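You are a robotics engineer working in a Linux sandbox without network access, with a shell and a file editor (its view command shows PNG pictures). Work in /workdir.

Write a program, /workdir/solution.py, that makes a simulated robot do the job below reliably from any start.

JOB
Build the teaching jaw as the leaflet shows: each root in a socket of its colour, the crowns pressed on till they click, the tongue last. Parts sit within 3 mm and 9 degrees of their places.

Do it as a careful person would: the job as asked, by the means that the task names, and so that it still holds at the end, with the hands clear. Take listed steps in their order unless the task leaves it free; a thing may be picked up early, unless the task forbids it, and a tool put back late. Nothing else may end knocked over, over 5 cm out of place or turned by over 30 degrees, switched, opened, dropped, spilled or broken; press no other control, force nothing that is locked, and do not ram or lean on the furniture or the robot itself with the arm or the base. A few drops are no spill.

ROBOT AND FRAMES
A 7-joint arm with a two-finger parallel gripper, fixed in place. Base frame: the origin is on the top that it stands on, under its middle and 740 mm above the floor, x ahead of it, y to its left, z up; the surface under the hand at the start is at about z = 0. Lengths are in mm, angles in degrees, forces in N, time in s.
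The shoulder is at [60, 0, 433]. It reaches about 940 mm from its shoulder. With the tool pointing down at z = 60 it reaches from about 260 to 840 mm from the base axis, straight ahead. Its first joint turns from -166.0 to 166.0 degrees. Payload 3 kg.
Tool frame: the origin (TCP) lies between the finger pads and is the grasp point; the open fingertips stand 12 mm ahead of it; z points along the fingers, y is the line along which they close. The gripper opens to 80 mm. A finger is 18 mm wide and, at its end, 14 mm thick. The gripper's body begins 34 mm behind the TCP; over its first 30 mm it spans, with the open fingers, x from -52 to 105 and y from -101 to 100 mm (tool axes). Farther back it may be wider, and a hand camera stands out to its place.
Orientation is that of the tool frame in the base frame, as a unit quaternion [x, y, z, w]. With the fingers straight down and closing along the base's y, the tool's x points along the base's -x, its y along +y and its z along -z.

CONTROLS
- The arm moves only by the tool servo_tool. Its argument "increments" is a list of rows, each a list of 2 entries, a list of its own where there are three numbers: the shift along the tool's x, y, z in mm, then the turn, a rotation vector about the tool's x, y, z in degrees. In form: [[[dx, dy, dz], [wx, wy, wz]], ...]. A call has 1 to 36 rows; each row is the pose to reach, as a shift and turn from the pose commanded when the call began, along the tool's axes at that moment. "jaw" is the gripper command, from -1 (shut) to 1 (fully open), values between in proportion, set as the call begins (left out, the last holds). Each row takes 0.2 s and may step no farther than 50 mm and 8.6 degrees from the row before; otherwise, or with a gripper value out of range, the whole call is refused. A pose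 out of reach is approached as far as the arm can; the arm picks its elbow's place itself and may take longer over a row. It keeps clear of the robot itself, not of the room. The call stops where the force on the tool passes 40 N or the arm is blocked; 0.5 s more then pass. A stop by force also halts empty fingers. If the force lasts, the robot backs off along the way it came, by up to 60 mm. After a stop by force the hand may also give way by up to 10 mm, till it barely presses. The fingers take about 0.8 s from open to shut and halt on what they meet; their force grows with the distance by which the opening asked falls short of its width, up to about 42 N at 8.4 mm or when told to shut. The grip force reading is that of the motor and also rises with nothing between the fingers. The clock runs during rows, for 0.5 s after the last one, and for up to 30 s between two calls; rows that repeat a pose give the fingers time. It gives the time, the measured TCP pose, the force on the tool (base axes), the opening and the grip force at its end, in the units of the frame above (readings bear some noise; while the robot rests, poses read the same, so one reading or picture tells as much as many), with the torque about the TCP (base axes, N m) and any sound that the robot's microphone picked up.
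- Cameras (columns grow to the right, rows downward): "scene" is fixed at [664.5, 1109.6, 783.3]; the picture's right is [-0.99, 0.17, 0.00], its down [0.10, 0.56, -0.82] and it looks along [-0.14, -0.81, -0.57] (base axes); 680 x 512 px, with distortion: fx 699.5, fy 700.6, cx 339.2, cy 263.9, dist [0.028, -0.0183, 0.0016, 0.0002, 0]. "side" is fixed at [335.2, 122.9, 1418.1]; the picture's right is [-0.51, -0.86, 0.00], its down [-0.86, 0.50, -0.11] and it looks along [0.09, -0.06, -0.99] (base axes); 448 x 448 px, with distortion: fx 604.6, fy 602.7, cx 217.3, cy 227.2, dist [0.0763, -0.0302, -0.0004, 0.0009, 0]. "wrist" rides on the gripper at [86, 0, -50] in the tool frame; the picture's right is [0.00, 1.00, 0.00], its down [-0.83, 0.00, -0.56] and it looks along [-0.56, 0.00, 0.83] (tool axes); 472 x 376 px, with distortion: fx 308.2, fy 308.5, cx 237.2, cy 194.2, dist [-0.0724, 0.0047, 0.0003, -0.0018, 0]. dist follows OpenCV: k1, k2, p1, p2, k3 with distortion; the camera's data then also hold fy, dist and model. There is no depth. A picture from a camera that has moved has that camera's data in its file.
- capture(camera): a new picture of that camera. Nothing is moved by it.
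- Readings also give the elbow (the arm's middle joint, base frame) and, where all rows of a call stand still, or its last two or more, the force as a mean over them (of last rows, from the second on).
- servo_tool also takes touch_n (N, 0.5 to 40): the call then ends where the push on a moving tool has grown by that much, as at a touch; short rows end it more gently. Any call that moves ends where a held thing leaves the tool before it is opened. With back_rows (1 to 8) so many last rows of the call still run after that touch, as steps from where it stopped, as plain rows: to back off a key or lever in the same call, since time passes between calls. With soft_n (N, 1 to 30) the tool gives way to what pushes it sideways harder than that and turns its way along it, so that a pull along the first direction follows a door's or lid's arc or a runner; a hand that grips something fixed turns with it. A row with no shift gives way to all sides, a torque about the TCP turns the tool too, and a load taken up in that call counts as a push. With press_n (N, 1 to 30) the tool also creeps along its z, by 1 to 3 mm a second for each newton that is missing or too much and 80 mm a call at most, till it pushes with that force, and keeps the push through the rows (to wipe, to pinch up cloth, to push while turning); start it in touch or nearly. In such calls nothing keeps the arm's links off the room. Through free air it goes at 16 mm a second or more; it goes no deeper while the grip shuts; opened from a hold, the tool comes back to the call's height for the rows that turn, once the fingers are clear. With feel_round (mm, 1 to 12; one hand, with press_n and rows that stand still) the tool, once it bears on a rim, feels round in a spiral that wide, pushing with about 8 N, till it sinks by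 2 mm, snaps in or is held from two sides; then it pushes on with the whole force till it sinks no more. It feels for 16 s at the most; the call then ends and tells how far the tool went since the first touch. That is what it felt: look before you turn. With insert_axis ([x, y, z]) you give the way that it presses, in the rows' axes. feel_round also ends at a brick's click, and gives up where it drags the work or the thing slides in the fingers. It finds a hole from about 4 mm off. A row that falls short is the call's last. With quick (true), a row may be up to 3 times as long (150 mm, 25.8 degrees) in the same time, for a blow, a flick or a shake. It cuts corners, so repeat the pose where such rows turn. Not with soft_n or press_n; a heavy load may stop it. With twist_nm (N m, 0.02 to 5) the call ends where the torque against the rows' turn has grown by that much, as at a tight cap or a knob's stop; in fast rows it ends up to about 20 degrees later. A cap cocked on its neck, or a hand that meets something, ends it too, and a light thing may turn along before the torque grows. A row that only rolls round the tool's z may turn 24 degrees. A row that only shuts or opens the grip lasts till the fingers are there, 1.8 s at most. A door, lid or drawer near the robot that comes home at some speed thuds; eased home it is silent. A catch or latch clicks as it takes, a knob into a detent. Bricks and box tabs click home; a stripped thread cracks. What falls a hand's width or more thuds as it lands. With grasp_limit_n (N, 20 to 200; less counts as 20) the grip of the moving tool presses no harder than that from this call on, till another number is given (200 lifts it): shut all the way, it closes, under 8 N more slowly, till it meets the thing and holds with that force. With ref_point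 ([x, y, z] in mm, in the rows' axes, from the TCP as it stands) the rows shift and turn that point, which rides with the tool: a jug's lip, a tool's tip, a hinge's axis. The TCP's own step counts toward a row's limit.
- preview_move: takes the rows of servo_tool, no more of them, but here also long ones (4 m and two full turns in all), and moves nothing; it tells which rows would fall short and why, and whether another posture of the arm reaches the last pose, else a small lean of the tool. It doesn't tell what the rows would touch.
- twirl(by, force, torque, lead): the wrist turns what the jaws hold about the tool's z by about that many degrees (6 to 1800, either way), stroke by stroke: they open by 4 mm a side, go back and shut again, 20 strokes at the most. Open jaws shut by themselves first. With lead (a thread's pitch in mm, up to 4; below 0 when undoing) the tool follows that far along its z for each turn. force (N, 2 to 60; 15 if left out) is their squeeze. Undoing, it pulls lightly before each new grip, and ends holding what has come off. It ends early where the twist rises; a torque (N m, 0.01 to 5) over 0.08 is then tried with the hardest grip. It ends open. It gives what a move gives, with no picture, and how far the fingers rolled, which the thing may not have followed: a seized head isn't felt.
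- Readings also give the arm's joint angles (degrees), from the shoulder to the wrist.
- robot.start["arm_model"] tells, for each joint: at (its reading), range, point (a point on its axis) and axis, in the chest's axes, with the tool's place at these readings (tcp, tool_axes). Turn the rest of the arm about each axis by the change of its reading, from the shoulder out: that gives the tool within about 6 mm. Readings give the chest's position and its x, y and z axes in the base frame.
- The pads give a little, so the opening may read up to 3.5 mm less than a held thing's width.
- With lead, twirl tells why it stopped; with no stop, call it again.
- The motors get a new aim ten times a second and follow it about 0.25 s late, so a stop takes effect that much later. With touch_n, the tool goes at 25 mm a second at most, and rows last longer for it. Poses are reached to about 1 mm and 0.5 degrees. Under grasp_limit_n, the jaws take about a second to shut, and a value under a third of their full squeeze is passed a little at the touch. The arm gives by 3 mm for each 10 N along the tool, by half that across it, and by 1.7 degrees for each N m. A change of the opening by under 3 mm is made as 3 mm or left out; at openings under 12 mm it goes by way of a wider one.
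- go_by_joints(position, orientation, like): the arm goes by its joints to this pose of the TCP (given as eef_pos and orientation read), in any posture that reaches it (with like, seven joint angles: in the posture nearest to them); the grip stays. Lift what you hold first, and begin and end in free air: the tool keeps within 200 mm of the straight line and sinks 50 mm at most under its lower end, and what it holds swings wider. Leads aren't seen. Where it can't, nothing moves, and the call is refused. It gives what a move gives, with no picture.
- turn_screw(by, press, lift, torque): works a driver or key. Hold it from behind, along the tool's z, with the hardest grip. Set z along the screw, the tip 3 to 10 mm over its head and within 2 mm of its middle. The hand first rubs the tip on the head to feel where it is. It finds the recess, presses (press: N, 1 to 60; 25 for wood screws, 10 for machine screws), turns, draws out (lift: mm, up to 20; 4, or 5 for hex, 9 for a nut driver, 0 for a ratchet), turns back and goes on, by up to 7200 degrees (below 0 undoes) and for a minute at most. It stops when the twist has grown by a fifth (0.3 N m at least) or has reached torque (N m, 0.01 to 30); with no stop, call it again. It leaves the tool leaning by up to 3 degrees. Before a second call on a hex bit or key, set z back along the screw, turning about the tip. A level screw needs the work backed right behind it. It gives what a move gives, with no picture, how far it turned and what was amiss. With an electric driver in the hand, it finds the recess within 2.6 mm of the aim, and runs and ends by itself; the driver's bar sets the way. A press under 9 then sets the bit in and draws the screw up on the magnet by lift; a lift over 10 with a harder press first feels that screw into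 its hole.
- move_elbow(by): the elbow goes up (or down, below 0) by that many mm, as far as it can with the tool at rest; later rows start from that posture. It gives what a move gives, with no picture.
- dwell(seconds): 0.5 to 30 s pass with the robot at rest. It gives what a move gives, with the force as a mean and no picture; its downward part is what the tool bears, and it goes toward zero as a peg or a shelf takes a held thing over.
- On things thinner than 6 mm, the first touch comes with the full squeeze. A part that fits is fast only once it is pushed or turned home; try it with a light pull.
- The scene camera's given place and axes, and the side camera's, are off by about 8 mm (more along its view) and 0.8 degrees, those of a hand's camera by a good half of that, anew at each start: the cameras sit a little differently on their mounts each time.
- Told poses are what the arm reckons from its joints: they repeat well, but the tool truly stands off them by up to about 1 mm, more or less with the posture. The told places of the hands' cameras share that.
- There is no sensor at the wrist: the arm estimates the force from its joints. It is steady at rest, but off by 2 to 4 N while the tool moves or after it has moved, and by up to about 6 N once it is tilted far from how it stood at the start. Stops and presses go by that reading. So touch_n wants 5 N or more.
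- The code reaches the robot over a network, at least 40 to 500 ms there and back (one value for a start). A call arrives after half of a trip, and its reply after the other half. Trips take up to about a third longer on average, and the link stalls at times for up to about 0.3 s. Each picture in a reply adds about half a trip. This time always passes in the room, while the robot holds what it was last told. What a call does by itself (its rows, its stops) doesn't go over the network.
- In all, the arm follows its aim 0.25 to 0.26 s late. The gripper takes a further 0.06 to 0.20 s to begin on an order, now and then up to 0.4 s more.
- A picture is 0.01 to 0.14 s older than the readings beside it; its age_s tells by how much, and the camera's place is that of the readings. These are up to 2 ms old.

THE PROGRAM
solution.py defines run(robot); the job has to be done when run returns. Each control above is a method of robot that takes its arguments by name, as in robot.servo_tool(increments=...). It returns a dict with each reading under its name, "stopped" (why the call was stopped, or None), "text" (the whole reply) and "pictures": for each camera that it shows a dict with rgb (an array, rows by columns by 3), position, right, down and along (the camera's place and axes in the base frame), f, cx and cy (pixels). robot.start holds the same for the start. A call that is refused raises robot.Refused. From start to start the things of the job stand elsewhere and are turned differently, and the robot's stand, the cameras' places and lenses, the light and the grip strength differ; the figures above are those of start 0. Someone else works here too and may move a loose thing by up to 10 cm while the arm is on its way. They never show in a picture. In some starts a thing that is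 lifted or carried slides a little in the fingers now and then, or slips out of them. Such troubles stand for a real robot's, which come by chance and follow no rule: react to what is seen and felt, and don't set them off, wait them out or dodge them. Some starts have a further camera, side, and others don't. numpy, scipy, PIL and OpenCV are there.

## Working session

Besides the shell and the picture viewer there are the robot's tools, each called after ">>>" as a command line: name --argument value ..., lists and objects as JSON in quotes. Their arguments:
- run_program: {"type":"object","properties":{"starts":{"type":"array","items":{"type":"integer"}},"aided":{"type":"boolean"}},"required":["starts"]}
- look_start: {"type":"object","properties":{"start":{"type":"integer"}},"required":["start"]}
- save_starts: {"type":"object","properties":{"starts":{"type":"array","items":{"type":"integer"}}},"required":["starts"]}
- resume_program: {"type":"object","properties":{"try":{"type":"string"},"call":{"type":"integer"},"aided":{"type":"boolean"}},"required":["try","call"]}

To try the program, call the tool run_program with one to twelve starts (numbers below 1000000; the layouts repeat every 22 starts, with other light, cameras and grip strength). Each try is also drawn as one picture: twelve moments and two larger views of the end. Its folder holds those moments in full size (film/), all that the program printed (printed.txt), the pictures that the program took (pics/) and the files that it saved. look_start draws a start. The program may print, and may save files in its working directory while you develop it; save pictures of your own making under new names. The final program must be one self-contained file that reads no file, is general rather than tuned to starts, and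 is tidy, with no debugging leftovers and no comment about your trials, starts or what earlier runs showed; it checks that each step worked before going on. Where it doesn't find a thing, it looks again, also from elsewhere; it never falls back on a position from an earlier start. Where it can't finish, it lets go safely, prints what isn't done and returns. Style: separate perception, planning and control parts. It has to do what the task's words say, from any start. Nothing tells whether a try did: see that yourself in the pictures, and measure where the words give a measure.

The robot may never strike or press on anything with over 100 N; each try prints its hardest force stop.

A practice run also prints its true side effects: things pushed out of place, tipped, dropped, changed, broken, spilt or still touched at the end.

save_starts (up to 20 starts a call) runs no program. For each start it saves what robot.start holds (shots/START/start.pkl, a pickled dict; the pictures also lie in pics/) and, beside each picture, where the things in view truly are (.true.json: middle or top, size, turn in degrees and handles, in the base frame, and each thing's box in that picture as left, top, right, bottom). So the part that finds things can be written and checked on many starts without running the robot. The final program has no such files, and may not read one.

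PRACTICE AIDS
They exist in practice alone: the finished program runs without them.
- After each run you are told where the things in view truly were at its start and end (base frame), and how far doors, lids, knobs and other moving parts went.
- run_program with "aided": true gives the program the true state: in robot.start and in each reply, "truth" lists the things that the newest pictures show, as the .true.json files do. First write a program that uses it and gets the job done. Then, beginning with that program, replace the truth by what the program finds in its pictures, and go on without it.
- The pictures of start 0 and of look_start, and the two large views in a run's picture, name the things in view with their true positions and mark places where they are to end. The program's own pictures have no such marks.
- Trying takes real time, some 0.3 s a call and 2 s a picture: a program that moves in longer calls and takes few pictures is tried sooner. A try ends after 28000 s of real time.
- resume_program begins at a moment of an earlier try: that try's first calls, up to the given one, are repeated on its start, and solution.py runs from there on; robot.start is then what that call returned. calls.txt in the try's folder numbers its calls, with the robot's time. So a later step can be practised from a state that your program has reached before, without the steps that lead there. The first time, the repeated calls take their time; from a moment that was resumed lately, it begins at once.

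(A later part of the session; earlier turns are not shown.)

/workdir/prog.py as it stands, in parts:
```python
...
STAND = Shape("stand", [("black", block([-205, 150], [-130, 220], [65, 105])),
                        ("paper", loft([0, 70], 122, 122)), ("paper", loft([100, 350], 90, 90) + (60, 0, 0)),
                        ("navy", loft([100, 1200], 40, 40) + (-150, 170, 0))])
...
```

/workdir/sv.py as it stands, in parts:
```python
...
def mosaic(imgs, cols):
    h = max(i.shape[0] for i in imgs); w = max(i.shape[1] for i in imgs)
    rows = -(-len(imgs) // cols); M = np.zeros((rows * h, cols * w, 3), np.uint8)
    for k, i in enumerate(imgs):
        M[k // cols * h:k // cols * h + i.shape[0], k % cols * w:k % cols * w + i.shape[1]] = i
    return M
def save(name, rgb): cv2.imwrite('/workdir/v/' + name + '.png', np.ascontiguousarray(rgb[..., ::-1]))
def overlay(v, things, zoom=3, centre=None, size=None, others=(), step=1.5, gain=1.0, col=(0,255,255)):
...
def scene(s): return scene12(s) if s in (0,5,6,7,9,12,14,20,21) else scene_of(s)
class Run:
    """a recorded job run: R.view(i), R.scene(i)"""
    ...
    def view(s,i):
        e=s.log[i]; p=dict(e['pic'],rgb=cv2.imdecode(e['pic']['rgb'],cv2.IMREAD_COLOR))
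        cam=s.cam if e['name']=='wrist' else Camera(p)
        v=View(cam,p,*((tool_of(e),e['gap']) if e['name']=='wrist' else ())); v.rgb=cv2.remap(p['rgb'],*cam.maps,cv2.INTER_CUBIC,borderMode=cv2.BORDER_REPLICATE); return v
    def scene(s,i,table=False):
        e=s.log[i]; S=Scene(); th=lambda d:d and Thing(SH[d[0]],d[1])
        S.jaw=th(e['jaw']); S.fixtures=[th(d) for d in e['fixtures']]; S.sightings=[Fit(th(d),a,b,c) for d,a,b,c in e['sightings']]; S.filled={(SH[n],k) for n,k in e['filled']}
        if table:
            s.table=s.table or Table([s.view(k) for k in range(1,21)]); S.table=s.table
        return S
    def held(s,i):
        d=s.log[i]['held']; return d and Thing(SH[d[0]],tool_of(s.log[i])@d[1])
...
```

```bash
cd /workdir && sed -i '/^_push = Job.push_home/d; /^Job.push_home = lambda/d' dbg_tail.py && cat src/50_job.py
```

```text
# ======================================================================================
# The job
# ======================================================================================

# Before the table has been seen, the hand keeps high; after that, above anything that a part could be.
UNSEEN = Thing(Shape("unseen things", [(None, block([170, 1300], [-1000, 1100], [0, 270])),
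                                       (None, block([-300, 1300], [240, 1100], [0, 270])),
                                       (None, block([-300, 1300], [-1000, -150], [0, 270]))]), np.eye(4))
LOW_THINGS = Thing(Shape("low things", [(None, block([-300, 1300], [-1000, 1100], [0, 60]))]), np.eye(4))


class Setback(Exception):
    """A step didn't go as planned."""


class Job:
    def __init__(self, robot):
        self.arm = Arm(robot)
        self.planner = Planner(Kinematics(robot.start))
        self.scene = Scene()
        self.ceiling = UNSEEN
        self.held = self.as_taken = None
        self.way_out = []
        self.trail = []
        self.last_seen = None
        self.unfound = set()
        self.troubles = []
        self.doubtful = False

    # ---- getting about

    @property
    def obstacles(self):
        return self.scene.things + [self.ceiling]

    @property
    def in_hand(self):
        """The held part in the base frame; self.held has it in the tool's."""
        return Thing(self.held.shape, self.arm.pose @ self.held.pose)

    def hand(self):
        """The hand, and the part that it holds, as balls."""
        balls = hand_balls(round(self.arm.gap))
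        if self.held is None:
            return balls
        corners = place(self.held.pose, self.held.shape.corners[::5])
        return np.vstack([balls, np.c_[corners, np.ones(len(corners))]])

    def check_hold(self):
        if self.held is None:
            return
        if self.arm.stopped:
            self.arm.stay(2)
        if self.arm.gap < self.held.shape.half[:2].min() * 0.6:
            name, self.last_seen, self.held = self.held.shape.name, self.in_hand.middle * (1, 1, 0), None
            raise Setback(f"the {name} slipped out of the fingers")

    def travel(self, tool, posture):
        """Swings the arm to a pose, around the obstacles; tells whether it got there."""
        arm, here = self.arm, Roadmap.START
        roads = Roadmap(self.planner, arm.joints, posture, self.trail, self.hand(), self.obstacles)
        for _ in range(12):
            if (there := roads.after(here)) is None:
                break
            target = tool if there == Roadmap.GOAL else self.planner.kinematics.forward(roads.stops[there])[0][0]
            try:
                arm.swing(target, roads.stops[there])
            except arm.robot.Refused:
                if not roads.straight(here, there):
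                    roads.close(here, there)
                    continue
                arm.move(target, 80)
            self.trail, here = [roads.stops[here], *self.trail[:4]], there
            stopped = arm.stopped or difference(arm.pose, target)[0] > 5
            self.check_hold()
            if stopped:
                print("   STOPPED", stopped)  # DEV
                return False
            if here == Roadmap.GOAL:
                return True
        print("   NO ROUTE", roads.stops[0], posture.round())  # DEV
        return False

    def enter(self, site, tool):
        """Goes down from a site's hover to the tool pose, as far as nothing resists."""
        entry, hover = self.way_out = site.way_out(tool)
        self.arm.move(hover, 60, 0)
        if np.linalg.norm((hover - entry)[:2, 3]) > 1 and not self.arm.feel(entry):
            return False
        return self.arm.feel(tool) or self.arm.feel(tool)

    def leave(self):
        """Goes back up the way the hand came down, or else straight up till it is clear of all low things."""
        arm = self.arm
        if self.way_out:
            (entry, hover), self.way_out = self.way_out, []
            if (rise := entry[2, 3] - arm.pose[2, 3]) > 1:
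                arm.move(shifted(arm.commanded, rise * UP), 50, 0)
                self.check_hold()
            arm.move(hover, 80)
        else:
            balls = carried(arm.pose, self.hand())
            if (rise := CARRY_HEIGHT - (balls[:, 2] - balls[:, 3]).min()) > 10:
                arm.move(shifted(arm.commanded, rise * UP), 80)
        self.check_hold()

    # ---- looking

    def tour(self, tools, spots, count):
        """Views of the spots from the most telling of these tool poses."""
        stops = list(self.planner.viewpoints(tools, spots, count, [], self.obstacles, self.scene.standing,
                                             self.arm.cameras["wrist"], self.arm.joints, self.hand()))
        views = []
        while stops:
            tool, posture = stops.pop(np.argmin([np.abs(q - self.arm.joints).max() for _, q in stops]))
            if self.travel(tool, posture):
                views.append(self.arm.look())
                if self.held is not None:
                    views[-1].cover(views[-1].usable, self.in_hand, 0)
        return views

    def overview(self, centre):
        spots = place(centre, block(np.arange(-500, 501, 50), np.arange(-320, 331, 50), [20]))
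        spots = spots[(np.linalg.norm(spots[:, :2], axis=1) < 1000) & (depth(spots + 65 * UP, self.scene.stand) > 0)]
        places = place(centre, block(np.arange(-520, 521, 130), np.arange(-390, 391, 130), [305]))
        return self.tour(np.array([downward(at, heading) for at in places for heading in range(0, 360, 45)]), spots, 20)

    def close_views(self, target, spots, distances, count):
        tools = [aimed(target, heading, pitch, distance) for heading in range(0, 360, 30)
                 for pitch in (15, 34, 50, 62) for distance in distances]
        return self.tour(np.array(tools), spots, count)

    def jaw_views(self, distance=235):
        jaw = self.scene.jaw.pose
        return self.close_views(place(jaw, (0, -10, 40)), place(jaw, [(x, y, 75) for x, y, _ in ARCH]), [distance], 6)

    def find_jaw(self):
        """Finds the jaw anew from close by, and gives the views of it."""
        scene = self.scene
        for distance in (235, 330, 235):
            before, views = scene.jaw.pose, self.jaw_views(distance)
            found = views and scene.find_jaw(views)
            print("   find jaw", found, np.round(difference(before, scene.jaw.pose), 1), f"{scene.jaw_support:.2f}")  # DEV
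            if found and (distance < 300 or difference(before, scene.jaw.pose)[0] < 5):
                return views
        raise Setback("the jaw isn't where it was")

    def survey(self):
        """Looks over the whole table. While the jaw is empty, it also serves to calibrate the hand's camera."""
        arm, scene = self.arm, self.scene
        if scene.jaw is None:
            wide = arm.look("scene")
            wide.camera.balance([wide])
            scene.jaw = spot_jaw([wide])
            arm.move(shifted(arm.pose, max(0, 310 - arm.pose[2, 3]) * UP))
        views = self.overview(scene.jaw.pose if scene.jaw else flat(470, 100, 0, 90))
        if not views:
            raise Setback("the arm finds no way over the table")
        arm.cameras["wrist"].balance(views)
        self.unfound = set()
        if not scene.find_jaw(views, not scene.filled):
            raise Setback("the jaw isn't to be seen")
        for view in views:
            view.settle()
        scene.find_fixtures(views)
        self.ceiling = LOW_THINGS
        close = self.jaw_views()
        scene.find_jaw(views + close, not scene.filled)
        for view in views + close:
            view.settle()
        scene.find_jaw(close)
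        scene.find_fixtures(views)
        scene.find_all_parts(views + close)
        print("survey", [(k.name, len(k.seats) - len(scene.loose(k))) for k in KINDS if scene.lacks(k)], [t.shape.name for t in scene.fixtures], f"{scene.jaw_support:.2f}")  # DEV

    def inspect(self, centre, reach, count):
        """Looks closely at a square of the table."""
        target = np.r_[centre[:2], max(20, centre[2])]
        spots = target + block(*[np.linspace(-reach, reach, 5) * 0.6] * 2, [-10, 15])
        views = self.close_views(target, spots, np.array([1, 1.25, 1.7]) * max(175, 2 * reach), count)
        if not self.scene.unmoved(views, centre, reach + 30):
            self.survey()
        if views:
            self.scene.update(views, centre, reach + 30)
        return views

    def search(self, kind):
        """Looks for missing parts: about the spot where one was lost or else on the trays, then all over the table."""
        scene, lost, self.last_seen = self.scene, self.last_seen, None
        tiles = place(scene.jaw.pose, block(np.arange(-480, 481, 160), np.arange(-320, 321, 160), [20]))
        tiles = [tile for tile in tiles if scene.table.margin(tile) > 0 and depth(tile + 65 * UP, scene.stand) > -40]
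        tiles.sort(key=lambda tile: np.linalg.norm(tile - (scene.jaw.middle if lost is None else lost)))
        trays = [thing.middle for thing in scene.fixtures if thing.shape is TRAY]
        for centre in trays + tiles if lost is None else [lost] + tiles[:6] + trays + tiles[6:]:
            views = self.inspect(centre, 110, 4)
            print("   search", kind.name, centre.round(), len(views), len(scene.loose(kind)))  # DEV
            if centre is lost and depth(lost + 5 * UP, scene.jaw) < 20 and scene.lacks(kind):
                scene.filled |= {(kind, seat) for seat in scene.open_seats(kind) if scene.seating(kind, seat, views)[1]}
            if not scene.lacks(kind):
                return
        self.unfound.add(kind)

    # ---- taking a part

    def transfers(self, part, without=None, leeway=0):
        return Transfers(self.planner, self.scene, part, self.arm.joints, without, leeway)

    def close_up(self, part):
        """Looks closely at a part, and gives it as it really stands, with the views."""
        self.troubles.append(part.middle)
        views = self.inspect(part.middle, 40, 3)
        near = [other for other in self.scene.loose(part.shape) if np.linalg.norm(other.middle - part.middle) < 25]
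        if not near:
            self.last_seen = part.middle
            raise Setback(f"the {part.shape.name} isn't where it was")
        return min(near, key=lambda other: np.linalg.norm(other.middle - part.middle)), views

    def make_room(self, part):
        """Puts aside a neighbour that leaves no way to take the part."""
        neighbours = [other for other in around(part.middle, self.scene.parts, 90) if other is not part]
        for other in sorted(neighbours, key=lambda other: np.linalg.norm(other.middle - part.middle))[:3]:
            if self.transfers(part, other).plan():
                other, views = self.close_up(other)
                if plan := self.transfers(other).aside():
                    return self.carry(other, views, *plan)
        raise Setback(f"there is no way to take the {part.shape.name}")

    def pick(self, part, views, source):
        arm, scene, grasp, name = self.arm, self.scene, source.grasp, part.shape.name
        self.planner.failed.append(source.tool)
        if not self.travel(source.hover, source.posture):
            raise Setback(f"the arm finds no way to the {name}")
        view, others = arm.look(), around(part.middle, scene.things_but(part))
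        still = fit(part, [view], [1.5, 1], (1, 1, 1, 1, 1, 2), others)
        again = fit(part, views + [view], [1, 1, 0.8], UPRIGHT if tilt_of(part.pose) < 1 else FREE, others)
        print("   hover", f"{still.support:.2f} {still.paint:.2f} {still.count}", np.round(difference(still.thing.pose, part.pose), 1), np.round(difference(again.thing.pose, part.pose), 1), f"{again.support:.2f} {again.paint:.2f}")  # DEV
        if still.count > 30 and still.support * still.paint < 0.3 * again.support * again.paint:
            raise Setback(f"the {name} has been moved")
        arm.open_exactly(grasp.width + grasp.play)
        if not self.enter(source, again.thing.pose @ grasp.pose):
            raise Setback(f"the hand met something on its way down to the {name}")
        arm.shut()
        print("   grip", arm.gap, round(grasp.width, 1))  # DEV
        if not min(grasp.width, 2 * part.shape.half[:2].min()) * 0.75 - 2 < arm.gap < grasp.width + 3:
            raise Setback(f"the fingers didn't close on the {name}")
        self.planner.failed.pop()
        scene.forget(part)
        self.held = Thing(part.shape, inverse(grasp.pose))
        self.as_taken = self.held.pose
        self.leave()

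    # ---- putting it where it belongs

    def line_up(self, target, doubt, jaw_sure):
        """Hovers over the target and gives the tool pose that puts the part there, or None if the plan is outdated."""
        arm, scene, rest = self.arm, self.scene, target.rest
        if not self.travel(target.hover, target.posture):
            self.planner.failed.append(target.tool)
            return None
        view = arm.look()
        part = held_in(view, Thing(self.held.shape, arm.pose @ self.as_taken), doubt)
        self.held.pose = inverse(arm.pose) @ part.pose
        if target.seat is not None:
            jaw = scene.sight_jaw(view, part)
            if jaw is None and not jaw_sure:
                self.find_jaw()
                return None
            if jaw is not None:
                rest = jaw @ inverse(scene.jaw.pose) @ rest
        tool = rest @ inverse(self.held.pose)
        return tool if np.less(difference(tool, target.tool), (5, 5)).all() else None

    def lay(self, target, tool):
        """Lowers the part, feeling round if it catches on a rim; tells whether it is down."""
        arm, kind = self.arm, self.held.shape

        def short():
            print("   short", round(arm.pose[2, 3] - tool[2, 3], 1), (arm.pose - tool)[:2, 3].round(1), arm.force, arm.clicked, (arm.stopped or "")[:40])  # DEV
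            return arm.pose[2, 3] - tool[2, 3]

        arm.clicked, drop, allowed = False, 0, 6
        if kind.rooted and target.seat is not None:
            drop = target.rest[2, 3] - ROOT_FOOT
            allowed = max(12 - drop, 3)
            self.enter(target, shifted(tool, UP))
        elif self.enter(target, shifted(tool, 4 * UP)):
            arm.feel(shifted(tool, -1.5 * UP), 6)
        self.check_hold()
        if target.seat is not None and drop < 1 and allowed < short() < 27:
            arm.press(12, feel_round=4)
            self.check_hold()
        return arm.clicked or short() < allowed

    def push_home(self):
        """Presses the held tongue or crown onto its peg; tells whether that is done."""
        arm = self.arm
        if self.held.shape is TONGUE:
            arm.press(22)
            return True
        if not arm.clicked:
            arm.tighten()
        return arm.press_till_click()

    def press_from_above(self, crown):
        """Presses on a crown with the tips of the shut fingers, where it would slide through their grip."""
        arm, hover = self.arm, self.arm.pose
        touch = shifted(hover, crown.middle + crown.shape.half[2] * UP - place(hover, (0, 0, FINGERTIP)))
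        self.way_out = [hover, hover]
        arm.shut()
        arm.move(shifted(touch, 12 * UP), 50)
        arm.feel(touch, 10)
        clicked = arm.press_till_click()
        print("   THUMB", clicked, (arm.pose - touch)[:3, 3].round(1))  # DEV
        if not clicked:
            print(f"Not done: the {crown.shape.name} was pressed on, but it didn't click.")
        self.leave()
        arm.open(40)

    def release(self, target):
        """Presses home what needs it, lets go, and makes sure that a seated part sits right."""
        arm, scene, kind = self.arm, self.scene, self.held.shape
        pressed = target.seat is None or kind.rooted or self.push_home()
        self.check_hold()
        arm.open(arm.gap + target.grasp.play)
        self.held = None
        self.leave()
        if target.seat is None:
            part = Thing(kind, target.rest)
            scene.expect(stood(part, []) if tilt_of(part.pose) < 40 else part)
            return
        scene.filled.add((kind, target.seat))
        if not pressed:
            self.press_from_above(Thing(kind, scene.seat(kind, target.seat)))
        self.doubtful |= not scene.seating(kind, target.seat, [arm.look()])[1]

    def deliver(self, target):
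        """Takes the held part to the target. After a failure it plans anew, and in the end only puts the part down."""
        kind, to_seat, jams, jaw_sure = self.held.shape, target.seat is not None, 0, False
        for attempt in range(12):
            jaw = self.scene.jaw
            tool = self.line_up(target, jams > 0, jaw_sure)
            jaw_sure = self.scene.jaw is not jaw and difference(self.scene.jaw.pose, jaw.pose)[0] < 2.5
            if tool is not None:
                if self.lay(target, tool):
                    return self.release(target)
                print("JAM", kind.name)  # DEV
                self.leave()
                self.planner.failed.append(target.tool)
                jams += 1
                if kind.keyed and jams == 2 and target.seat is not None:
                    self.held.pose, self.as_taken = np.array([self.held.pose, self.as_taken]) @ flat(0, 0, 0, 180)
            grasp = Grasp(inverse(self.held.pose), self.arm.gap + 1, target.grasp.play)
            target = self.transfers(self.in_hand).onward(grasp, to_seat and jams < 4 and attempt < 8)
            if target is None:
                break
            print("   replanned", tell_site(target))  # DEV
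        raise Setback(f"there is no way to put the {kind.name} down")

    def carry(self, part, views, source, target):
        print(part.shape.name, part.middle.round(1), f"yaw {yaw_of(part.pose):.0f} tilt {tilt_of(part.pose):.0f}", tell_site(source, target))  # DEV
        self.pick(part, views, source)
        self.deliver(target)

    def let_go(self):
        """Frees the hand: what it holds is lowered till it is borne."""
        arm = self.arm
        if self.held is not None:
            part, self.held = self.in_hand, None
            self.way_out = self.way_out or [arm.pose, arm.pose]
            arm.feel(shifted(arm.pose, -place(part.pose, part.shape.corners)[:, 2].min() * UP))
            self.last_seen = part.middle * (1, 1, 0)
        arm.open(max(arm.gap + GRIP_PLAY, 20))
        self.leave()

    # ---- the steps

    def review(self):
        """Looks at the jaw from all round. A part that isn't home is put in again; an empty seat is open again."""
        scene, self.doubtful = self.scene, False
        views = self.find_jaw()
        for kind in KINDS[::-1]:
            for seat in range(len(kind.seats)):
                if (kind, seat) not in scene.filled or (CROWN_OF.get(kind), 0) in scene.filled:
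                    continue
                part, home = scene.seating(kind, seat, views)
                if home:
                    continue
                print("NOT HOME", kind.name, seat)  # DEV
                scene.filled.remove((kind, seat))
                self.last_seen = scene.seat(kind, seat)[:3, 3]
                if part is not None and (plan := self.transfers(part).plan()):
                    self.carry(part, views, *plan)

    def fit_one(self, kinds):
        """Moves one part of these kinds: tumbled ones first, and last those that have made trouble."""
        scene = self.scene
        for kind in kinds:
            if scene.lacks(kind) and kind not in self.unfound:
                self.search(kind)
        parts = [part for kind in kinds for part in scene.loose(kind)]
        if not parts:
            return
        part, views = self.close_up(min(parts, key=lambda part: (
            sum(np.linalg.norm(part.middle - spot) < 25 for spot in self.troubles), tilt_of(part.pose) < 10,
            np.linalg.norm(part.middle - self.arm.pose[:3, 3]))))
        hemmed_in = any(thing.shape in BYSTANDERS and depth(part.middle, thing) < 120 for thing in scene.fixtures)
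        for leeway in (0, 4, 8) if hemmed_in else (0,):
            if plan := self.transfers(part, leeway=leeway).plan():
                print("   leeway", leeway) if leeway else None  # DEV
                return self.carry(part, views, *plan)
        self.make_room(part)

    def attempt(self, action, *arguments):
        try:
            action(*arguments)
        except (Setback, self.arm.robot.Refused) as setback:
            print("SETBACK", setback)  # DEV
            self.let_go()

    def work(self, step):
        """Does one of the leaflet's steps, with tries to spare."""
        for _ in range(4 + sum(3 * len(self.scene.open_seats(kind)) for kind in step)):
            if kinds := [kind for kind in step if kind in self.scene.wanted]:
                self.attempt(self.fit_one, kinds)
                if self.doubtful:
                    self.attempt(self.review)

    def stage(self):
        """The first stage that isn't finished, or None."""
        return next((stage for stage in STAGES if set(sum(stage, [])) & set(self.scene.wanted)), None)

    def build(self):
        """Goes through the stages. One that is left unfinished is taken up again with a new look over the table."""
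        setbacks, surveyed = 0, False
        while (stage := self.stage()) is not None and setbacks < 4:
            if not surveyed:
                self.attempt(self.survey)
            if self.scene.table is not None:
                for step in stage:
                    self.work(step)
                self.attempt(self.review)
            surveyed = self.stage() not in STAGES[:STAGES.index(stage) + 1]
            setbacks += not surveyed


def run(robot):
    job = Job(robot)
    try:
        job.build()
    finally:
        job.let_go()
        for kind in job.scene.wanted:
            print(f"Not done: {len(job.scene.open_seats(kind))} x {kind.name} not fitted.")
```

```bash
cd /workdir && for s in 28 32 35; do echo == $s; grep -E "SETBACK|NO ROUTE|survey|not done|Not done" runs/015_start$s/out.txt | cut -c1-150 | head -14; tail -2 runs/015_start$s/out.txt | cut -c1-200; done
```

```text
== 28
[54 p27 t82] survey [('implant', 1)] ['leaflet', 'tray', 'tray', 'glove box', 'jar'] 0.41
[397 p114 t738] SETBACK the implant isn't where it was
[412 p118 t768] SETBACK the fingers didn't close on the implant
[451 p128 t834] SETBACK the fingers didn't close on the implant
[461 p131 t849] SETBACK the implant isn't where it was
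[476 p135 t878] SETBACK the fingers didn't close on the implant
[493 p139 t908] SETBACK the fingers didn't close on the implant
[511 p143 t938] SETBACK the fingers didn't close on the implant
[529 p147 t966] SETBACK the fingers didn't close on the implant
[547 p151 t995] SETBACK the fingers didn't close on the implant
[565 p155 t1026] SETBACK the fingers didn't close on the implant
[583 p159 t1064] SETBACK the fingers didn't close on the implant
[650 p191 t1177] survey [('implant', 1)] ['leaflet', 'tray', 'tray', 'glove box', 'jar'] 0.44
[704 p214 t1308] SETBACK the implant isn't where it was
[1356 p482 t2950] Not done: 1 x gold crown not fitted.
[1356 p482 t2950] Not done: 1 x tongue not fitted.
== 32
[55 p27 t90] survey [] ['leaflet', 'tray', 'tray', 'glove box', 'jar'] 0.40
[517 p145 t986] Not done: the gold crown was pressed on, but it didn't click.
[537 p150 t1025] SETBACK the fingers didn't close on the white crown
[584 p159 t1098] SETBACK the white crown isn't where it was
[594 p162 t1115]    NO ROUTE [-23.2  25.8  -0.4 136.7   1.6  17.6  35.1] [-57.  52.   9.  99.  45.  78.  29.]
[594 p162 t1115] SETBACK the arm finds no way to the white crown
[600 p164 t1128]    NO ROUTE [ -44.    28.8    3.6  127.8   44.6   38.1 -140. ] [ -40.   51.    6.   77.    7.   78. -159.]
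[600 p164 t1128]    NO ROUTE [ -44.    28.8    3.6  127.8   44.6   38.1 -140. ] [-57.  52.   9.  99.  45.  78.  29.]
[600 p164 t1128] SETBACK the arm finds no way to the white crown
[609 p167 t1143]    NO ROUTE [-22.2  25.8  -1.3 136.7   1.7  17.6  35.4] [-57.  52.   9.  99.  45.  78.  29.]
[609 p167 t1143] SETBACK the arm finds no way to the white crown
[615 p169 t1156]    NO ROUTE [ -43.9   28.8    3.5  127.7   44.4   38.2 -139.7] [ -40.   51.    6.   77.    7.   78. -159.]
[615 p169 t1156]    NO ROUTE [ -43.9   28.8    3.5  127.7   44.4   38.2 -139.7] [-57.  52.   9.  99.  45.  78.  29.]
[615 p169 t1156] SETBACK the arm finds no way to the white crown
[1009 p347 t2480] Not done: 1 x white crown not fitted.
[1009 p347 t2480] Not done: 1 x tongue not fitted.
== 35
[55 p27 t105] survey [] ['leaflet', 'tray', 'tray', 'glove box', 'jar'] 0.34
[645 p166 t1437] SETBACK the tongue isn't where it was
[652 p169 t1450] SETBACK there is no way to take the tongue
[660 p172 t1492] SETBACK there is no way to take the tongue
[667 p175 t1534] SETBACK there is no way to take the tongue
[675 p178 t1575] SETBACK there is no way to take the tongue
[682 p181 t1616] SETBACK there is no way to take the tongue
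[690 p184 t1657] SETBACK there is no way to take the tongue
[756 p216 t1818] survey [] ['leaflet', 'tray', 'tray', 'jar'] 0.38
[763 p219 t1856] SETBACK there is no way to take the tongue
[772 p222 t1900] SETBACK there is no way to take the tongue
[779 p225 t1940] SETBACK there is no way to take the tongue
[787 p228 t1981] SETBACK there is no way to take the tongue
[794 p231 t2022] SETBACK there is no way to take the tongue
[1061 p349 t3051]    seating incisor 3 0.51 0.74 n225 proud -0.3 [-0.3 -0.5 -0.1]
[1062 p349 t3060] Not done: 1 x tongue not fitted.
```

```bash
cd /workdir && cat src/23_parts.py src/24_scene.py
```

```text
# ======================================================================================
# Perception: finding the loose parts
# ======================================================================================

PART_COLOURS = sorted({colour for kind in KINDS for colour in kind.colours} - {"mirror"})
# The parts' colours that tell against a backdrop; against any other they tell nothing.
TELLING = {"table": set(PART_COLOURS) - {"black"},
           "grey": set(PART_COLOURS) - {"black", "metal", "white"},
           "pink": {"ivory"}}
CELL = 4
FAINT, CLEAR = 0.08, 0.3


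def cues(view, known):
    """For each pixel: how much it looks like a loose part, and how high the known thing behind it reaches."""
    tones = view.raw - view.camera.cast
    like = {colour: likeness(tones, colour) for colour in {*PART_COLOURS, *TELLING}}
    backdrops = [*TELLING, None]
    backdrop, height = np.zeros(view.usable.shape, np.uint8), np.zeros(view.usable.shape, np.float32)
    for thing in known:
        for colour, piece in zip(thing.shape.colours, thing.shape.pieces):
            corners = place(thing.pose, piece)
            mask = np.zeros_like(backdrop)
            view.paint(mask, corners, backdrops.index(colour if colour in TELLING else None))
            backdrop = np.maximum(backdrop, mask)
            height = np.maximum(height, (mask > 0) * np.float32(corners[:, 2].max()))
    backdrop = cv2.dilate(backdrop, np.ones((3, 3)))
    odd = np.zeros_like(height)
    for number, (colour, telling) in enumerate(TELLING.items()):
        here = np.max([like[its] for its in telling], 0) * (1 - like[colour]) * (1 - like["table"])
        odd[backdrop == number] = here[backdrop == number]
    height[like["table"] > 0.6] = 0
    return np.dstack([odd * view.usable, np.where(view.usable, height, 1e4)])


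class Evidence:
    """Cells above the table, with how well the views agree that a loose part fills them."""

    def __init__(self, views, known, table, low, high):
        self.views, self.maps = views, [cues(view, known) for view in views]
        self.cells = lattice(*(np.arange(a, b, CELL, dtype=float) for a, b in zip(low, high)), np.arange(2, 68, CELL))
        inside = table.margin(self.cells[:, :, 0]) > 15
        self.filled = np.zeros(self.cells.shape[:3], np.float32)
        coarse = self.agreement(self.cells[::2, ::2, ::2])
        likely = ndimage.maximum_filter(coarse, 3).repeat(2, 0).repeat(2, 1).repeat(2, 2) > 0.3
        likely = likely[tuple(map(slice, self.filled.shape))] & inside[..., None]
        self.filled[likely] = self.agreement(self.cells[likely])
        for thing in known:
            self.explain(thing, 1)

    def weights(self, points):
        """Yields each view with the points' pixels, how odd these look and how much they say."""
        for view, image in zip(self.views, self.maps):
            pixels = view.project(points)
            odd, height = np.moveaxis(sample(image, pixels), -1, 0)
            yield view, pixels, odd, np.where(points[..., 2] > height, sample(view.usable, pixels), odd)

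    def agreement(self, points):
        votes = total = 0
        for _, _, odd, weight in self.weights(points):
            votes, total = votes + odd * weight, total + weight * (2 - odd)
        return votes / (total + 1)

    def colours(self, points):
        """For each of the parts' colours, how often it shows at the points."""
        votes, total = np.zeros((len(PART_COLOURS), len(points))), 0.5
        for view, pixels, _, weight in self.weights(points):
            tones = view.tones(pixels)
            votes += [weight * likeness(tones, colour) for colour in PART_COLOURS]
            total = total + weight
        return dict(zip(PART_COLOURS, votes / total))

    def explain(self, thing, margin):
        filled = self.filled > 0.1
        self.filled[filled] *= depth(self.cells[filled], thing) > margin

    def clear(self, cells):
        self.filled[tuple(np.round((cells - self.cells[0, 0, 0]) / CELL).astype(int).T)] = 0

    def take_lump(self):
        """The cells and weights of the strongest lump that is left, or None."""
        strength = ndimage.uniform_filter(self.filled * (self.filled > 0.3), 3) * (self.filled > 0.3)
        peak = np.unravel_index(strength.argmax(), strength.shape)
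        if strength[peak] < 0.12:
            return None
        box = tuple(slice(max(0, k - 25), k + 26) for k in peak)
        labels, _ = ndimage.label(self.filled[box] > 0.3, np.ones((3, 3, 3)))
        lump = labels == labels[tuple(k - part.start for k, part in zip(peak, box))]
        return self.cells[box][lump], self.filled[box][lump]


def depth(points, thing):
    """How far outside the thing the points lie, below zero inside."""
    along = place(inverse(thing.pose), points) @ FACETS.T
    return np.min([(along - bounds).max(-1) for bounds in thing.shape.bounds], 0)


@functools.cache
def stuffing(kind):
    """Points that fill a kind's shape, by colour."""
    points = (kind.middle + block(*[np.arange(-half + 1, half, kind.radius / 7) for half in kind.half]))
    inside = np.array([(points @ FACETS.T < bounds).all(1) for bounds in kind.bounds])
    return {colour: points[inside[np.array(kind.colours) == colour].any(0)]
            for colour in set(kind.colours) - {"mirror"}}


def resting_height(spot, known):
    """Where a part's foot stands at this spot: in a hole or socket, on a tray or the jaw's plate, or on the table."""
    for thing in known:
        if thing.shape in HOLES and depth(np.r_[spot[:2], 5], thing) < 0:
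            holes = place(thing.pose, HOLES[thing.shape])
            misses = np.linalg.norm((holes - spot)[:, :2], axis=1)
            return holes[misses.argmin()] if misses.min() < 9 else np.r_[spot[:2], thing.shape.pieces[0][:, 2].max()]
    return np.r_[spot[:2], 0]


TUMBLES = np.array([flat(0, 0, 0, heading) @ pose(turn=(0, tilt, 0)) @ flat(0, 0, 0, roll)
                    for tilt, count in ((25, 6), (55, 10), (88, 16), (180, 1))
                    for heading in np.arange(count) * 360 / count for roll in range(0, 360, 90)])


def guesses(cells, weights, evidence, known, kinds):
    """Likely kinds and poses for a lump: (upright ones, tumbled ones)."""
    low = cells.min(0) - 3 * CELL
    box = lattice(*(np.arange(a, b, CELL) for a, b in zip(low, cells.max(0) + 3.5 * CELL)))
    colours = {colour: share.reshape(box.shape[:3]) for colour, share in evidence.colours(box.reshape(-1, 3)).items()}
    centre = np.average(cells, 0, weights)
    for reach in (40, 25):
        nearness = np.exp(-(np.linalg.norm(cells - centre, axis=1) / reach) ** 2)
        centre = np.average(cells, 0, weights * nearness + 1e-9)

    def rate(kind, poses):
        shares = []
        for colour, points in stuffing(kind).items():
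            at = (points @ poses[:, :3, :3].transpose(0, 2, 1) + poses[:, None, :3, 3] - low) / CELL
            shares.append(ndimage.map_coordinates(colours[colour], np.moveaxis(at, -1, 0), order=1).mean(1))
        return np.prod(shares, 0) ** (1 / len(shares))

    upright, tumbled = [], []
    spots = [resting_height(centre + shift, known) for shift in block(*[np.arange(-12, 13, 4)] * 2, [0])]
    for kind in kinds:
        if min(colours[colour].max() for colour in stuffing(kind)) < 0.1:
            continue
        yaws = np.arange(0, 360 if kind.keyed else 180, 45)
        poses = np.array([pose(spot) for spot in spots]) @ np.array([flat(0, 0, 0, yaw) for yaw in yaws])[:, None]
        poses = poses.reshape(-1, 4, 4)
        rates = rate(kind, poses).reshape(len(yaws), -1)
        upright += [(rates.max(), Thing(kind, poses[k * len(spots) + row.argmax()])) for k, row in enumerate(rates)]
        poses = pose(centre) @ TUMBLES @ pose(-kind.middle)
        poses[:, 2, 3] -= np.minimum(0, (kind.corners @ poses[:, 2, :3].T + poses[:, 2, 3]).min(0))
        for step in (8, 4, 2):
            shifts = np.vstack([np.zeros(3), step * np.eye(3), -step * np.eye(3)])
            tries = np.repeat(poses[:, None], len(shifts), 1)
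            tries[..., :3, 3] += shifts
            rates = rate(kind, tries.reshape(-1, 4, 4)).reshape(len(poses), -1)
            best = np.argsort(-rates.max(1))[:step * 4]
            poses, rates = tries[best, rates[best].argmax(1)], rates[best].max(1)
        tumbled += [(value, Thing(kind, T)) for value, T in zip(rates, poses)]
    top = max((value for value, _ in upright + tumbled), default=0)
    return [[thing for value, thing in group if value > max(share * top, 0.05)]
            for group, share in ((upright, 0.25), (tumbled, 0.45))]


def rests(thing, known):
    """Whether the thing is borne by the table or a low fixture, and sinks into nothing but a tray or the jaw."""
    corners = np.vstack([place(thing.pose, thing.shape.corners), thing.middle])
    if corners[:, 2].min() < -4 or any(depth(corners, other).min() < -4 for other in known
                                       if other.shape not in (TRAY, JAW)):
        return False
    return corners[:, 2].min() < 4 or any(depth(corners - 4 * UP, other).min() < 0 for other in known
                                          if other.shape in (TRAY, JAW, LEAFLET))


def stood(thing, known):
    """The thing set upright where it is."""
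    return Thing(thing.shape, flat(*resting_height(thing.middle, known), yaw_of(thing.pose)))


def nearest_views(views, spot, known):
    views = [view for view in views if view.sees(spot) and not hidden(view.eye, spot[None], known)[0]]
    return sorted(views, key=lambda view: np.linalg.norm(view.eye - spot))[:7]


def around(spot, things, reach=200):
    return [thing for thing in things if np.linalg.norm(thing.middle - spot) < thing.shape.radius + reach]


def contest(upright, tumbled, views, known, merit):
    """Fits the guesses and gives the best that can rest there, or None; an upright one is preferred."""
    def refine(things, slack):
        rough = sorted((fit(thing, views, [3, 2], slack, known) for thing in things), key=merit)[-4:]
        return [fit(found.thing, views, [2, 1.5, 1, 1], slack, known) for found in rough]

    free = refine(tumbled, FREE)
    upright = upright + [stood(found.thing, known) for found in free if tilt_of(found.thing.pose) < 12]
    results = [(merit(found), found) for found in refine(upright, UPRIGHT)]
    results += [(0.85 * merit(found), found) for found in free if tilt_of(found.thing.pose) > 6]
    results = [result for result in results if rests(result[1].thing, known)]
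    return max(results, key=lambda result: result[0])[1] if results else None


def identify(cells, weights, evidence, known, kinds):
    """The part that explains a lump best, or None."""
    centre = np.average(cells, 0, weights)
    return contest(*guesses(cells, weights, evidence, known, kinds), nearest_views(evidence.views, centre, known),
                   around(centre, known),
                   lambda found: found.score * (0.25 + np.average(depth(cells, found.thing) < CELL, weights=weights)))


def confirm(part, views, known):
    """The part fitted anew about where it was, however it may be turned, or None."""
    turns = [pose(turn=(0, 0, yaw)) for yaw in range(0, 360 if part.shape.keyed else 180, 30)]
    upright = [Thing(part.shape, stood(part, known).pose @ turn) for turn in turns]
    tumbled = [Thing(part.shape, part.pose @ turn) for turn in (turns if tilt_of(part.pose) > 1 else turns[:1])]
    return contest(upright, tumbled, views, around(part.middle, known), lambda found: found.score)


def find_parts(views, known, table, low, high, kinds, expected=()):
    """The loose parts within a rectangle of the table, as fits. Expected ones that fit less clearly get rivals."""
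    again = [confirm(part, views, known + [other for other in expected if other is not part]) for part in expected]
    parts = [found for found in again if found and found.score > CLEAR]
    evidence = Evidence(views, known, table, low, high)
    for found in parts:
        evidence.explain(found.thing, 10)
    while (lump := evidence.take_lump()) is not None:
        found = identify(*lump, evidence, known + [part.thing for part in parts], kinds)
        if found and found.score > FAINT and (depth(lump[0], found.thing) < CELL).any():
            parts.append(found)
            evidence.explain(found.thing, 10)
        else:
            evidence.clear(lump[0])
    kept = []
    for found in sorted({*parts, *filter(None, again)}, key=lambda found: -found.score):
        if found.score > FAINT and all(depth(found.thing.middle, other.thing) > 3 for other in kept):
            kept.append(found)
    return kept


# ======================================================================================
# Perception: what is known of the table, and of the part in the fingers
# ======================================================================================

class Scene:
    def __init__(self):
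        self.stand = Thing(STAND, np.eye(4))
        self.jaw = self.table = None
        self.jaw_support = 0.0
        self.fixtures = []
        self.sightings = []
        self.filled = set()

    def seat(self, kind, number):
        return self.jaw.pose @ kind.seats[number]

    def open_seats(self, kind):
        return [number for number in range(len(kind.seats)) if (kind, number) not in self.filled]

    def loose(self, kind):
        """The surest sightings of a kind, as many as it has parts still to be fitted."""
        own = sorted((found for found in self.sightings if found.thing.shape is kind), key=lambda found: -found.score)
        return [found.thing for found in own[:len(self.open_seats(kind))]]

    def lacks(self, kind):
        return len(self.loose(kind)) < len(self.open_seats(kind))

    def seated(self, but=None):
        return [Thing(kind, self.seat(kind, number)) for kind, number in self.filled - {but}]

    @property
    def standing(self):
        return [self.stand, *filter(None, [self.jaw]), *self.fixtures, *self.seated()]

    @property
    def parts(self):
        return [part for kind in KINDS for part in self.loose(kind)]

    @property
    def things(self):
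        return self.standing + self.parts

    def things_but(self, thing):
        return [other for other in self.things if other is not thing]

    @property
    def wanted(self):
        return [kind for kind in KINDS if self.open_seats(kind)]

    def expect(self, part):
        self.sightings.append(Fit(part, 1, 1, 100))

    def forget(self, part):
        self.sightings = [found for found in self.sightings if found.thing is not part]

    def find_jaw(self, views, calibrate=False):
        """Finds the jaw, where it was or anywhere else in the views; tells whether it did."""
        def fitted(jaw, calibrate=False):
            seated = [Thing(kind, jaw.pose @ kind.seats[number]) for kind, number in self.filled]
            return fit_jaw(jaw, views, [self.stand, *self.fixtures, *seated, *self.parts], calibrate)

        fits = [fitted(guess) for guess in (self.jaw, spot_jaw(views)) if guess]
        best = fits and fitted(max(fits, key=lambda found: found.score).thing, calibrate)
        if not best or best.score < FAINT:
            return False
        self.jaw, self.jaw_support = best.thing, best.support
        return True

    def sight_jaw(self, view, held):
        """The jaw's pose as one view shows it, which takes up small errors of the arm; None if it seems moved."""
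        found = fit_jaw(self.jaw, [view], self.things_but(self.jaw) + [held], slack=(4, 4, 0.01, 0.01, 0.01, 1))
        below = place(inverse(self.jaw.pose), held.middle)
        shift = np.linalg.norm(place(found.thing.pose, below) - held.middle)
        print("   jaw", f"{found.support:.2f}/{self.jaw_support:.2f} n{found.count} shift {shift:.1f}")  # DEV
        if found.count < 40:
            return self.jaw.pose
        return found.thing.pose if shift < 2.5 and found.support > 0.7 * self.jaw_support else None

    def seating(self, kind, number, views):
        """The part that shows at a seat, or None, and whether it is home."""
        seat = self.seat(kind, number)
        others = [self.jaw, *self.fixtures, *self.seated((kind, number))]
        fits = [fit(Thing(kind, seat @ flat(0, 0, rise, 0)), views, [2, 1.5, 1], (0.7, 0.7, 3, 2, 2, 2), others)
                for rise in (0, 5, 10, 15, 20)]
        best = max(fits, key=lambda found: found.score * (1.2 if found is fits[0] else 1))
        proud = best.thing.pose[2, 3] - seat[2, 3]
        print("   seating", kind.name, number, f"{best.support:.2f} {best.paint:.2f} n{best.count} proud {proud:.1f}", turn_of(inverse(seat) @ best.thing.pose).round(1))  # DEV
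        if best.support < 0.7 * self.jaw_support or best.paint < 0.3:
            return None, False
        return best.thing, abs(proud) < 2.2

    def find_fixtures(self, views):
        self.table, self.fixtures = Table(views), []
        for shape in (LEAFLET, TRAY, TRAY, GLOVE_BOX, JAR):
            self.fixtures += filter(None, [find_fixture(shape, views, self.standing, self.table)])

    def find_all_parts(self, views):
        corners = place(self.jaw.pose, block([-560, 560], [-400, 400], [0]))[:, :2]
        self.sightings = find_parts(views, self.standing, self.table, corners.min(0), corners.max(0), self.wanted)

    def unmoved(self, views, centre, reach):
        """Whether the jaw and the trays about a spot stand as they did."""
        for thing in around(centre, [self.jaw] + [thing for thing in self.fixtures if thing.shape is TRAY], reach):
            again = fit(thing, views, [2, 1.5, 1], others=self.things_but(thing))
            print("   unmoved", thing.shape.name, f"{again.support:.2f} n{again.count}", np.round(difference(again.thing.pose, thing.pose), 1))  # DEV
            if again.count > 150 and (again.support < 0.2 or difference(again.thing.pose, thing.pose)[0] > 5):
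                return False
        return True

    def update(self, views, centre, reach):
        """Takes in close views of a square of the table."""
        def in_sight(part):
            return (np.abs(part.middle - centre)[:2].max() < reach
                    and len(nearest_views(views, part.middle, self.standing)) > 1)

        expected = [found.thing for found in self.sightings if in_sight(found.thing)]
        self.sightings = [found for found in self.sightings if found.thing not in expected]
        self.sightings += find_parts(views, self.things, self.table, centre[:2] - reach, centre[:2] + reach,
                                     self.wanted, expected)


def held_in(view, part, doubt):
    """How a part that was taken like this sits in the fingers; only in doubt may it have slid or swung far."""
    closing = view.tool[:3, 1]
    across = unit(np.cross(closing, UP))
    axes = np.c_[across, closing, np.cross(across, closing)]

    def best(starts, slack):
        return max((fit(start, [view], [2.5, 1.5, 1, 0.7], slack, axes=axes) for start in starts),
                   key=lambda found: found.score)

    def moved(part, slide, turn):
        grip = pose(view.tool[:3, 3])
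        return Thing(part.shape, grip @ pose(-slide * UP, turn) @ inverse(grip) @ part.pose)

    side = part.pose[:3, np.abs(closing @ part.pose[:3, :2]).argmax()]
    squaring = np.degrees(np.cross(side, closing) * np.sign(side @ closing))
    starts = [part] + [moved(part, 0, share * squaring) for share in (0.5, 1) if np.linalg.norm(squaring) > 4]
    found = best(starts, (0.4, 0.4, 1, 1, 0.7, 1.5))
    tell = lambda f: f"{f.score:.2f} {((f.thing.pose - part.pose)[:3, 3] @ axes).round(1)} {(turn_of(f.thing.pose @ inverse(part.pose)) @ axes).round(1)}"  # DEV
    print("   hold", tell(found))  # DEV
    if doubt:
        loose = best([moved(found.thing, slide, pitch * closing) for slide in (-3, 0, 4) for pitch in (-6, 0, 6)],
                     (0.6, 0.4, 2, 1.5, 2, 2))
        print("   loose", tell(loose))  # DEV
        if loose.score > max(0.2, 1.1 * found.score):
            found = loose
    return found.thing if found.score > FAINT else part
```

```bash
cd /workdir && cat sv.py t_show.py && awk '/^\[39[0-9] /,/^\[47[0-9] /' runs/015_start28/out.txt | cut -c1-190 | head -40
```

```text
"""offline helpers for survey logs"""
import pickle, glob, sys, time
from prog import *
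import prog, tl
np.set_printoptions(suppress=True, precision=2, linewidth=160)
def load(path):
    L = pickle.load(open(path, 'rb'))
    for e in L['log']:
        e['pic']['rgb'] = cv2.imdecode(e['pic']['rgb'], cv2.IMREAD_COLOR)
    return L
def survey_log(s): return load(f'/workdir/runs/{"010" if s <= 10 else "011"}_start{s}/log.pkl')
def tool_of(e):
    T = pose(e['eef_pos']); T[:3, :3] = Rotation.from_quat(e['orientation']).as_matrix(); return T
def views_of(L):
    cam = Camera(L['start']['pictures']['wrist'])
    V = []
    for e in L['log']:
        if e['name'] != 'wrist': continue
        v = View(cam, e['pic'], tool_of(e), e['gap'])
        v.rgb = cv2.remap(e['pic']['rgb'], *cam.maps, cv2.INTER_CUBIC, borderMode=cv2.BORDER_REPLICATE)
        V.append(v)
    return V
def truths(L):
    T = {}
    for src in [L['start'].get('truth')] + [e['truth'] for e in L['log']]:
        if not src: continue
        for t in (src['things'] if isinstance(src, dict) else src):
            T.setdefault((t['name'], tuple(np.round(np.array(t['centre']) / 5))), t)
    return list(T.values())
def mosaic(imgs, cols):
    h = max(i.shape[0] for i in imgs); w = max(i.shape[1] for i in imgs)
    rows = -(-len(imgs) // cols); M = np.zeros((rows * h, cols * w, 3), np.uint8)
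    for k, i in enumerate(imgs):
        M[k // cols * h:k // cols * h + i.shape[0], k % cols * w:k % cols * w + i.shape[1]] = i
    return M
def save(name, rgb): cv2.imwrite('/workdir/v/' + name + '.png', np.ascontiguousarray(rgb[..., ::-1]))
def overlay(v, things, zoom=3, centre=None, size=None, others=(), step=1.5, gain=1.0, col=(0,255,255)):
    img = (v.rgb.astype(np.float32) * gain).clip(0, 255).astype(np.uint8)
    if centre is None: x0 = y0 = 0; w, h = img.shape[1::-1]
    else:
        c = v.project(np.asarray(centre, float)); w = h = size
        x0, y0 = int(c[0] - w / 2), int(c[1] - h / 2)
    M = np.array([[zoom, 0, -x0 * zoom + (zoom - 1) / 2], [0, zoom, -y0 * zoom + (zoom - 1) / 2]], float)
    out = cv2.warpAffine(img, M, (int(w * zoom), int(h * zoom)), flags=cv2.INTER_CUBIC)
    for t in things:
        if not v.faces(t): continue
        p, n, k = outline(v, t, others, step)
        for q in v.project(p) @ M[:, :2].T + M[:, 2]:
            x, y = int(round(q[0])), int(round(q[1]))
            if 0 <= x < out.shape[1] and 0 <= y < out.shape[0]: out[y, x] = col
    return out
def old_views(run, he, names=None):
    S = [s for s in pickle.load(open(f'/workdir/runs/{run}/shots.pkl', 'rb')) if names is None or s['name'] in names]
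    cam = Camera(S[0]['pic']); cam.correction = pose(he[:3], he[3:]); V = []
    for s in S:
        v = View(cam, s['pic'], None, s['gap']); v.name = s['name']
        v.rgb = cv2.remap(s['pic']['rgb'], *cam.maps, cv2.INTER_CUBIC, borderMode=cv2.BORDER_REPLICATE); V.append(v)
    return V
HE0, HE16 = [4.04,4.56,-5.1,.34,-.16,.58], [2.71,-2.39,-1.7,.06,.21,.37]
J0, J16 = flat(425.77,57.65,0,-134.56), flat(290.38,289.52,0,-89.86)
SH={s.name:s for s in (STAND,JAW,LEAFLET,TRAY,GLOVE_BOX,JAR,*KINDS)}
def scene_of(s):
    L=survey_log(s); V=views_of(L); V[0].camera.balance(V); fx,c=pickle.load(open('/workdir/fix.pkl','rb'))[s]; V[0].camera.correction=c
    for v in V: v.settle()
    return L,V,[Thing(SH[n],T) for n,T in fx]

def scene12(s):
    L=load(f'/workdir/runs/012_start{s}/log.pkl'); V=views_of(L); V[0].camera.balance(V[:-6]); fx,c=pickle.load(open(f'/workdir/v/fix12_{s}.pkl','rb')); V[0].camera.correction=c
    for v in V: v.settle()
    return L,V,[Thing(SH[n],T) for n,T in fx]
def scene(s): return scene12(s) if s in (0,5,6,7,9,12,14,20,21) else scene_of(s)
class Run:
    """a recorded job run: R.view(i), R.scene(i)"""
    def __init__(s,name):
        s.L=pickle.load(open(f'/workdir/runs/{name}/log.pkl','rb')); s.log=s.L['log']; s.cam=Camera(s.L['start']['pictures']['wrist'])
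        for e in s.log[:40]:
            if e['name']=='wrist': View(s.cam,dict(e['pic'],rgb=np.zeros((376,472,3),np.uint8)),tool_of(e),e['gap'])
        s.cam.correction=s.log[-1]['correction']; s.cam.cast=s.log[-1]['cast']; s.table=None
    def view(s,i):
        e=s.log[i]; p=dict(e['pic'],rgb=cv2.imdecode(e['pic']['rgb'],cv2.IMREAD_COLOR))
        cam=s.cam if e['name']=='wrist' else Camera(p)
        v=View(cam,p,*((tool_of(e),e['gap']) if e['name']=='wrist' else ())); v.rgb=cv2.remap(p['rgb'],*cam.maps,cv2.INTER_CUBIC,borderMode=cv2.BORDER_REPLICATE); return v
    def scene(s,i,table=False):
        e=s.log[i]; S=Scene(); th=lambda d:d and Thing(SH[d[0]],d[1])
        S.jaw=th(e['jaw']); S.fixtures=[th(d) for d in e['fixtures']]; S.sightings=[Fit(th(d),a,b,c) for d,a,b,c in e['sightings']]; S.filled={(SH[n],k) for n,k in e['filled']}
        if table:
            s.table=s.table or Table([s.view(k) for k in range(1,21)]); S.table=s.table
        return S
    def held(s,i):
        d=s.log[i]['held']; return d and Thing(SH[d[0]],tool_of(s.log[i])@d[1])
    def truth(s,i):
        tr=s.log[i]['truth']; return (tr['things'] if isinstance(tr,dict) else tr) or []
from sv import *
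R=Run(sys.argv[1]); ims=[]; ov=len(sys.argv)>3
for i in eval(f'list({sys.argv[2]})'):
    v=R.view(i); S=R.scene(i); th=[t for t in S.things if t.shape is not STAND]+list(filter(None,[R.held(i)]))
    im=overlay(v,th if ov else [],1,others=[],step=4); cv2.putText(im,str(i),(5,20),0,.7,(255,255,0),2); ims.append(im)
save('a',mosaic(ims,3))
[391 p111 t727]    seating premolar stump 0 0.74 0.90 n43 proud 0.6 [0.4 0.1 0. ]
[397 p114 t738]    unmoved tray 0.64 n308 [1.6 0. ]
[397 p114 t738] SETBACK the implant isn't where it was
[406 p117 t756]    unmoved tray 0.64 n262 [0.7 0. ]
[406 p117 t756] implant [704.6 216.1  35.2] yaw -141 tilt 0 lean0 askew0 roll0 w12.5+9 tcp[ 0. -0. 41.] tools 0->0 cost1.4 seat0 z18
[408 p118 t760]    hover 0.11 0.93 83 [0.9 0.2] [0.6 0.4] 0.13 0.74
[412 p118 t768]    grip 0.0 12.5
[412 p118 t768] SETBACK the fingers didn't close on the implant
[422 p121 t782]    unmoved tray 0.66 n76 [0.2 0.2]
[422 p121 t782] molar stump [707.1 358.1  19.3] yaw 131 tilt 0 lean0 askew0 roll0 w17.9+9 tcp[ 0.  0. 41.] tools 0->0 cost1.0 seat0 z18
[425 p122 t789]    hover 0.71 0.91 106 [1.  0.8] [0.2 0.2] 0.62 0.86
[429 p122 t797]    grip 17.2 17.9
[433 p123 t803]    hold 0.37 [ 0.8  0.4 -0.7] [-0.3 -0.7 -0.6]
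[433 p123 t803]    jaw 0.48/0.41 n191 shift 1.0
[435 p123 t808]    short 1.5 [ 0.6 -0.6] [3.7, -2.0, 0.9] False 
[435 p123 t808]    short 1.5 [ 0.6 -0.6] [3.7, -2.0, 0.9] False 
[439 p124 t812]    seating molar stump 0 0.78 0.87 n66 proud 1.6 [-0.   0.5  0. ]
[445 p127 t822]    unmoved tray 0.60 n326 [1.2 0.1]
[445 p127 t822] implant [704.  214.3  35.3] yaw -7 tilt 0 lean0 askew0 roll0 w12.5+9 tcp[ 0.  0. 41.] tools 0->0 cost1.1 seat0 z18
[447 p128 t826]    hover 0.13 0.91 83 [0.4 0.2] [0.  1.6] 0.13 0.78
[451 p128 t834]    grip 0.0 12.5
[451 p128 t834] SETBACK the fingers didn't close on the implant
[461 p131 t849]    unmoved tray 0.63 n238 [1.1 0.1]
[461 p131 t849] SETBACK the implant isn't where it was
[470 p134 t864]    unmoved jaw 0.26 n138 [2.2 0.5]
```

```bash
cd /workdir && export OMP_NUM_THREADS=1 && cat > t_crop.py <<'E'
from sv import *
# t_crop.py RUN "[idx]" "(x,y,z)" size zoom [o]
R=Run(sys.argv[1]); c=np.array(eval(sys.argv[3]),float); size=int(sys.argv[4]); zoom=float(sys.argv[5]); ov=len(sys.argv)>6; ims=[]
for i in eval(f'list({sys.argv[2]})'):
    v=R.view(i); S=R.scene(min(i+int(sys.argv[7]) if len(sys.argv)>7 else i,len(R.log)-1)); th=[t for t in S.things if t.shape is not STAND]+list(filter(None,[R.held(i)]))
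    im=overlay(v,th if ov else [],zoom,c,size,others=[],step=3); cv2.putText(im,str(i),(5,20),0,.7,(255,255,0),2); ims.append(im)
save('a',mosaic(ims,3))
E
python t_crop.py 015_start28 "[111,112,113,114,115,116]" "(688,197,24)" 130 3 o 3
```

```text
(no output)
```

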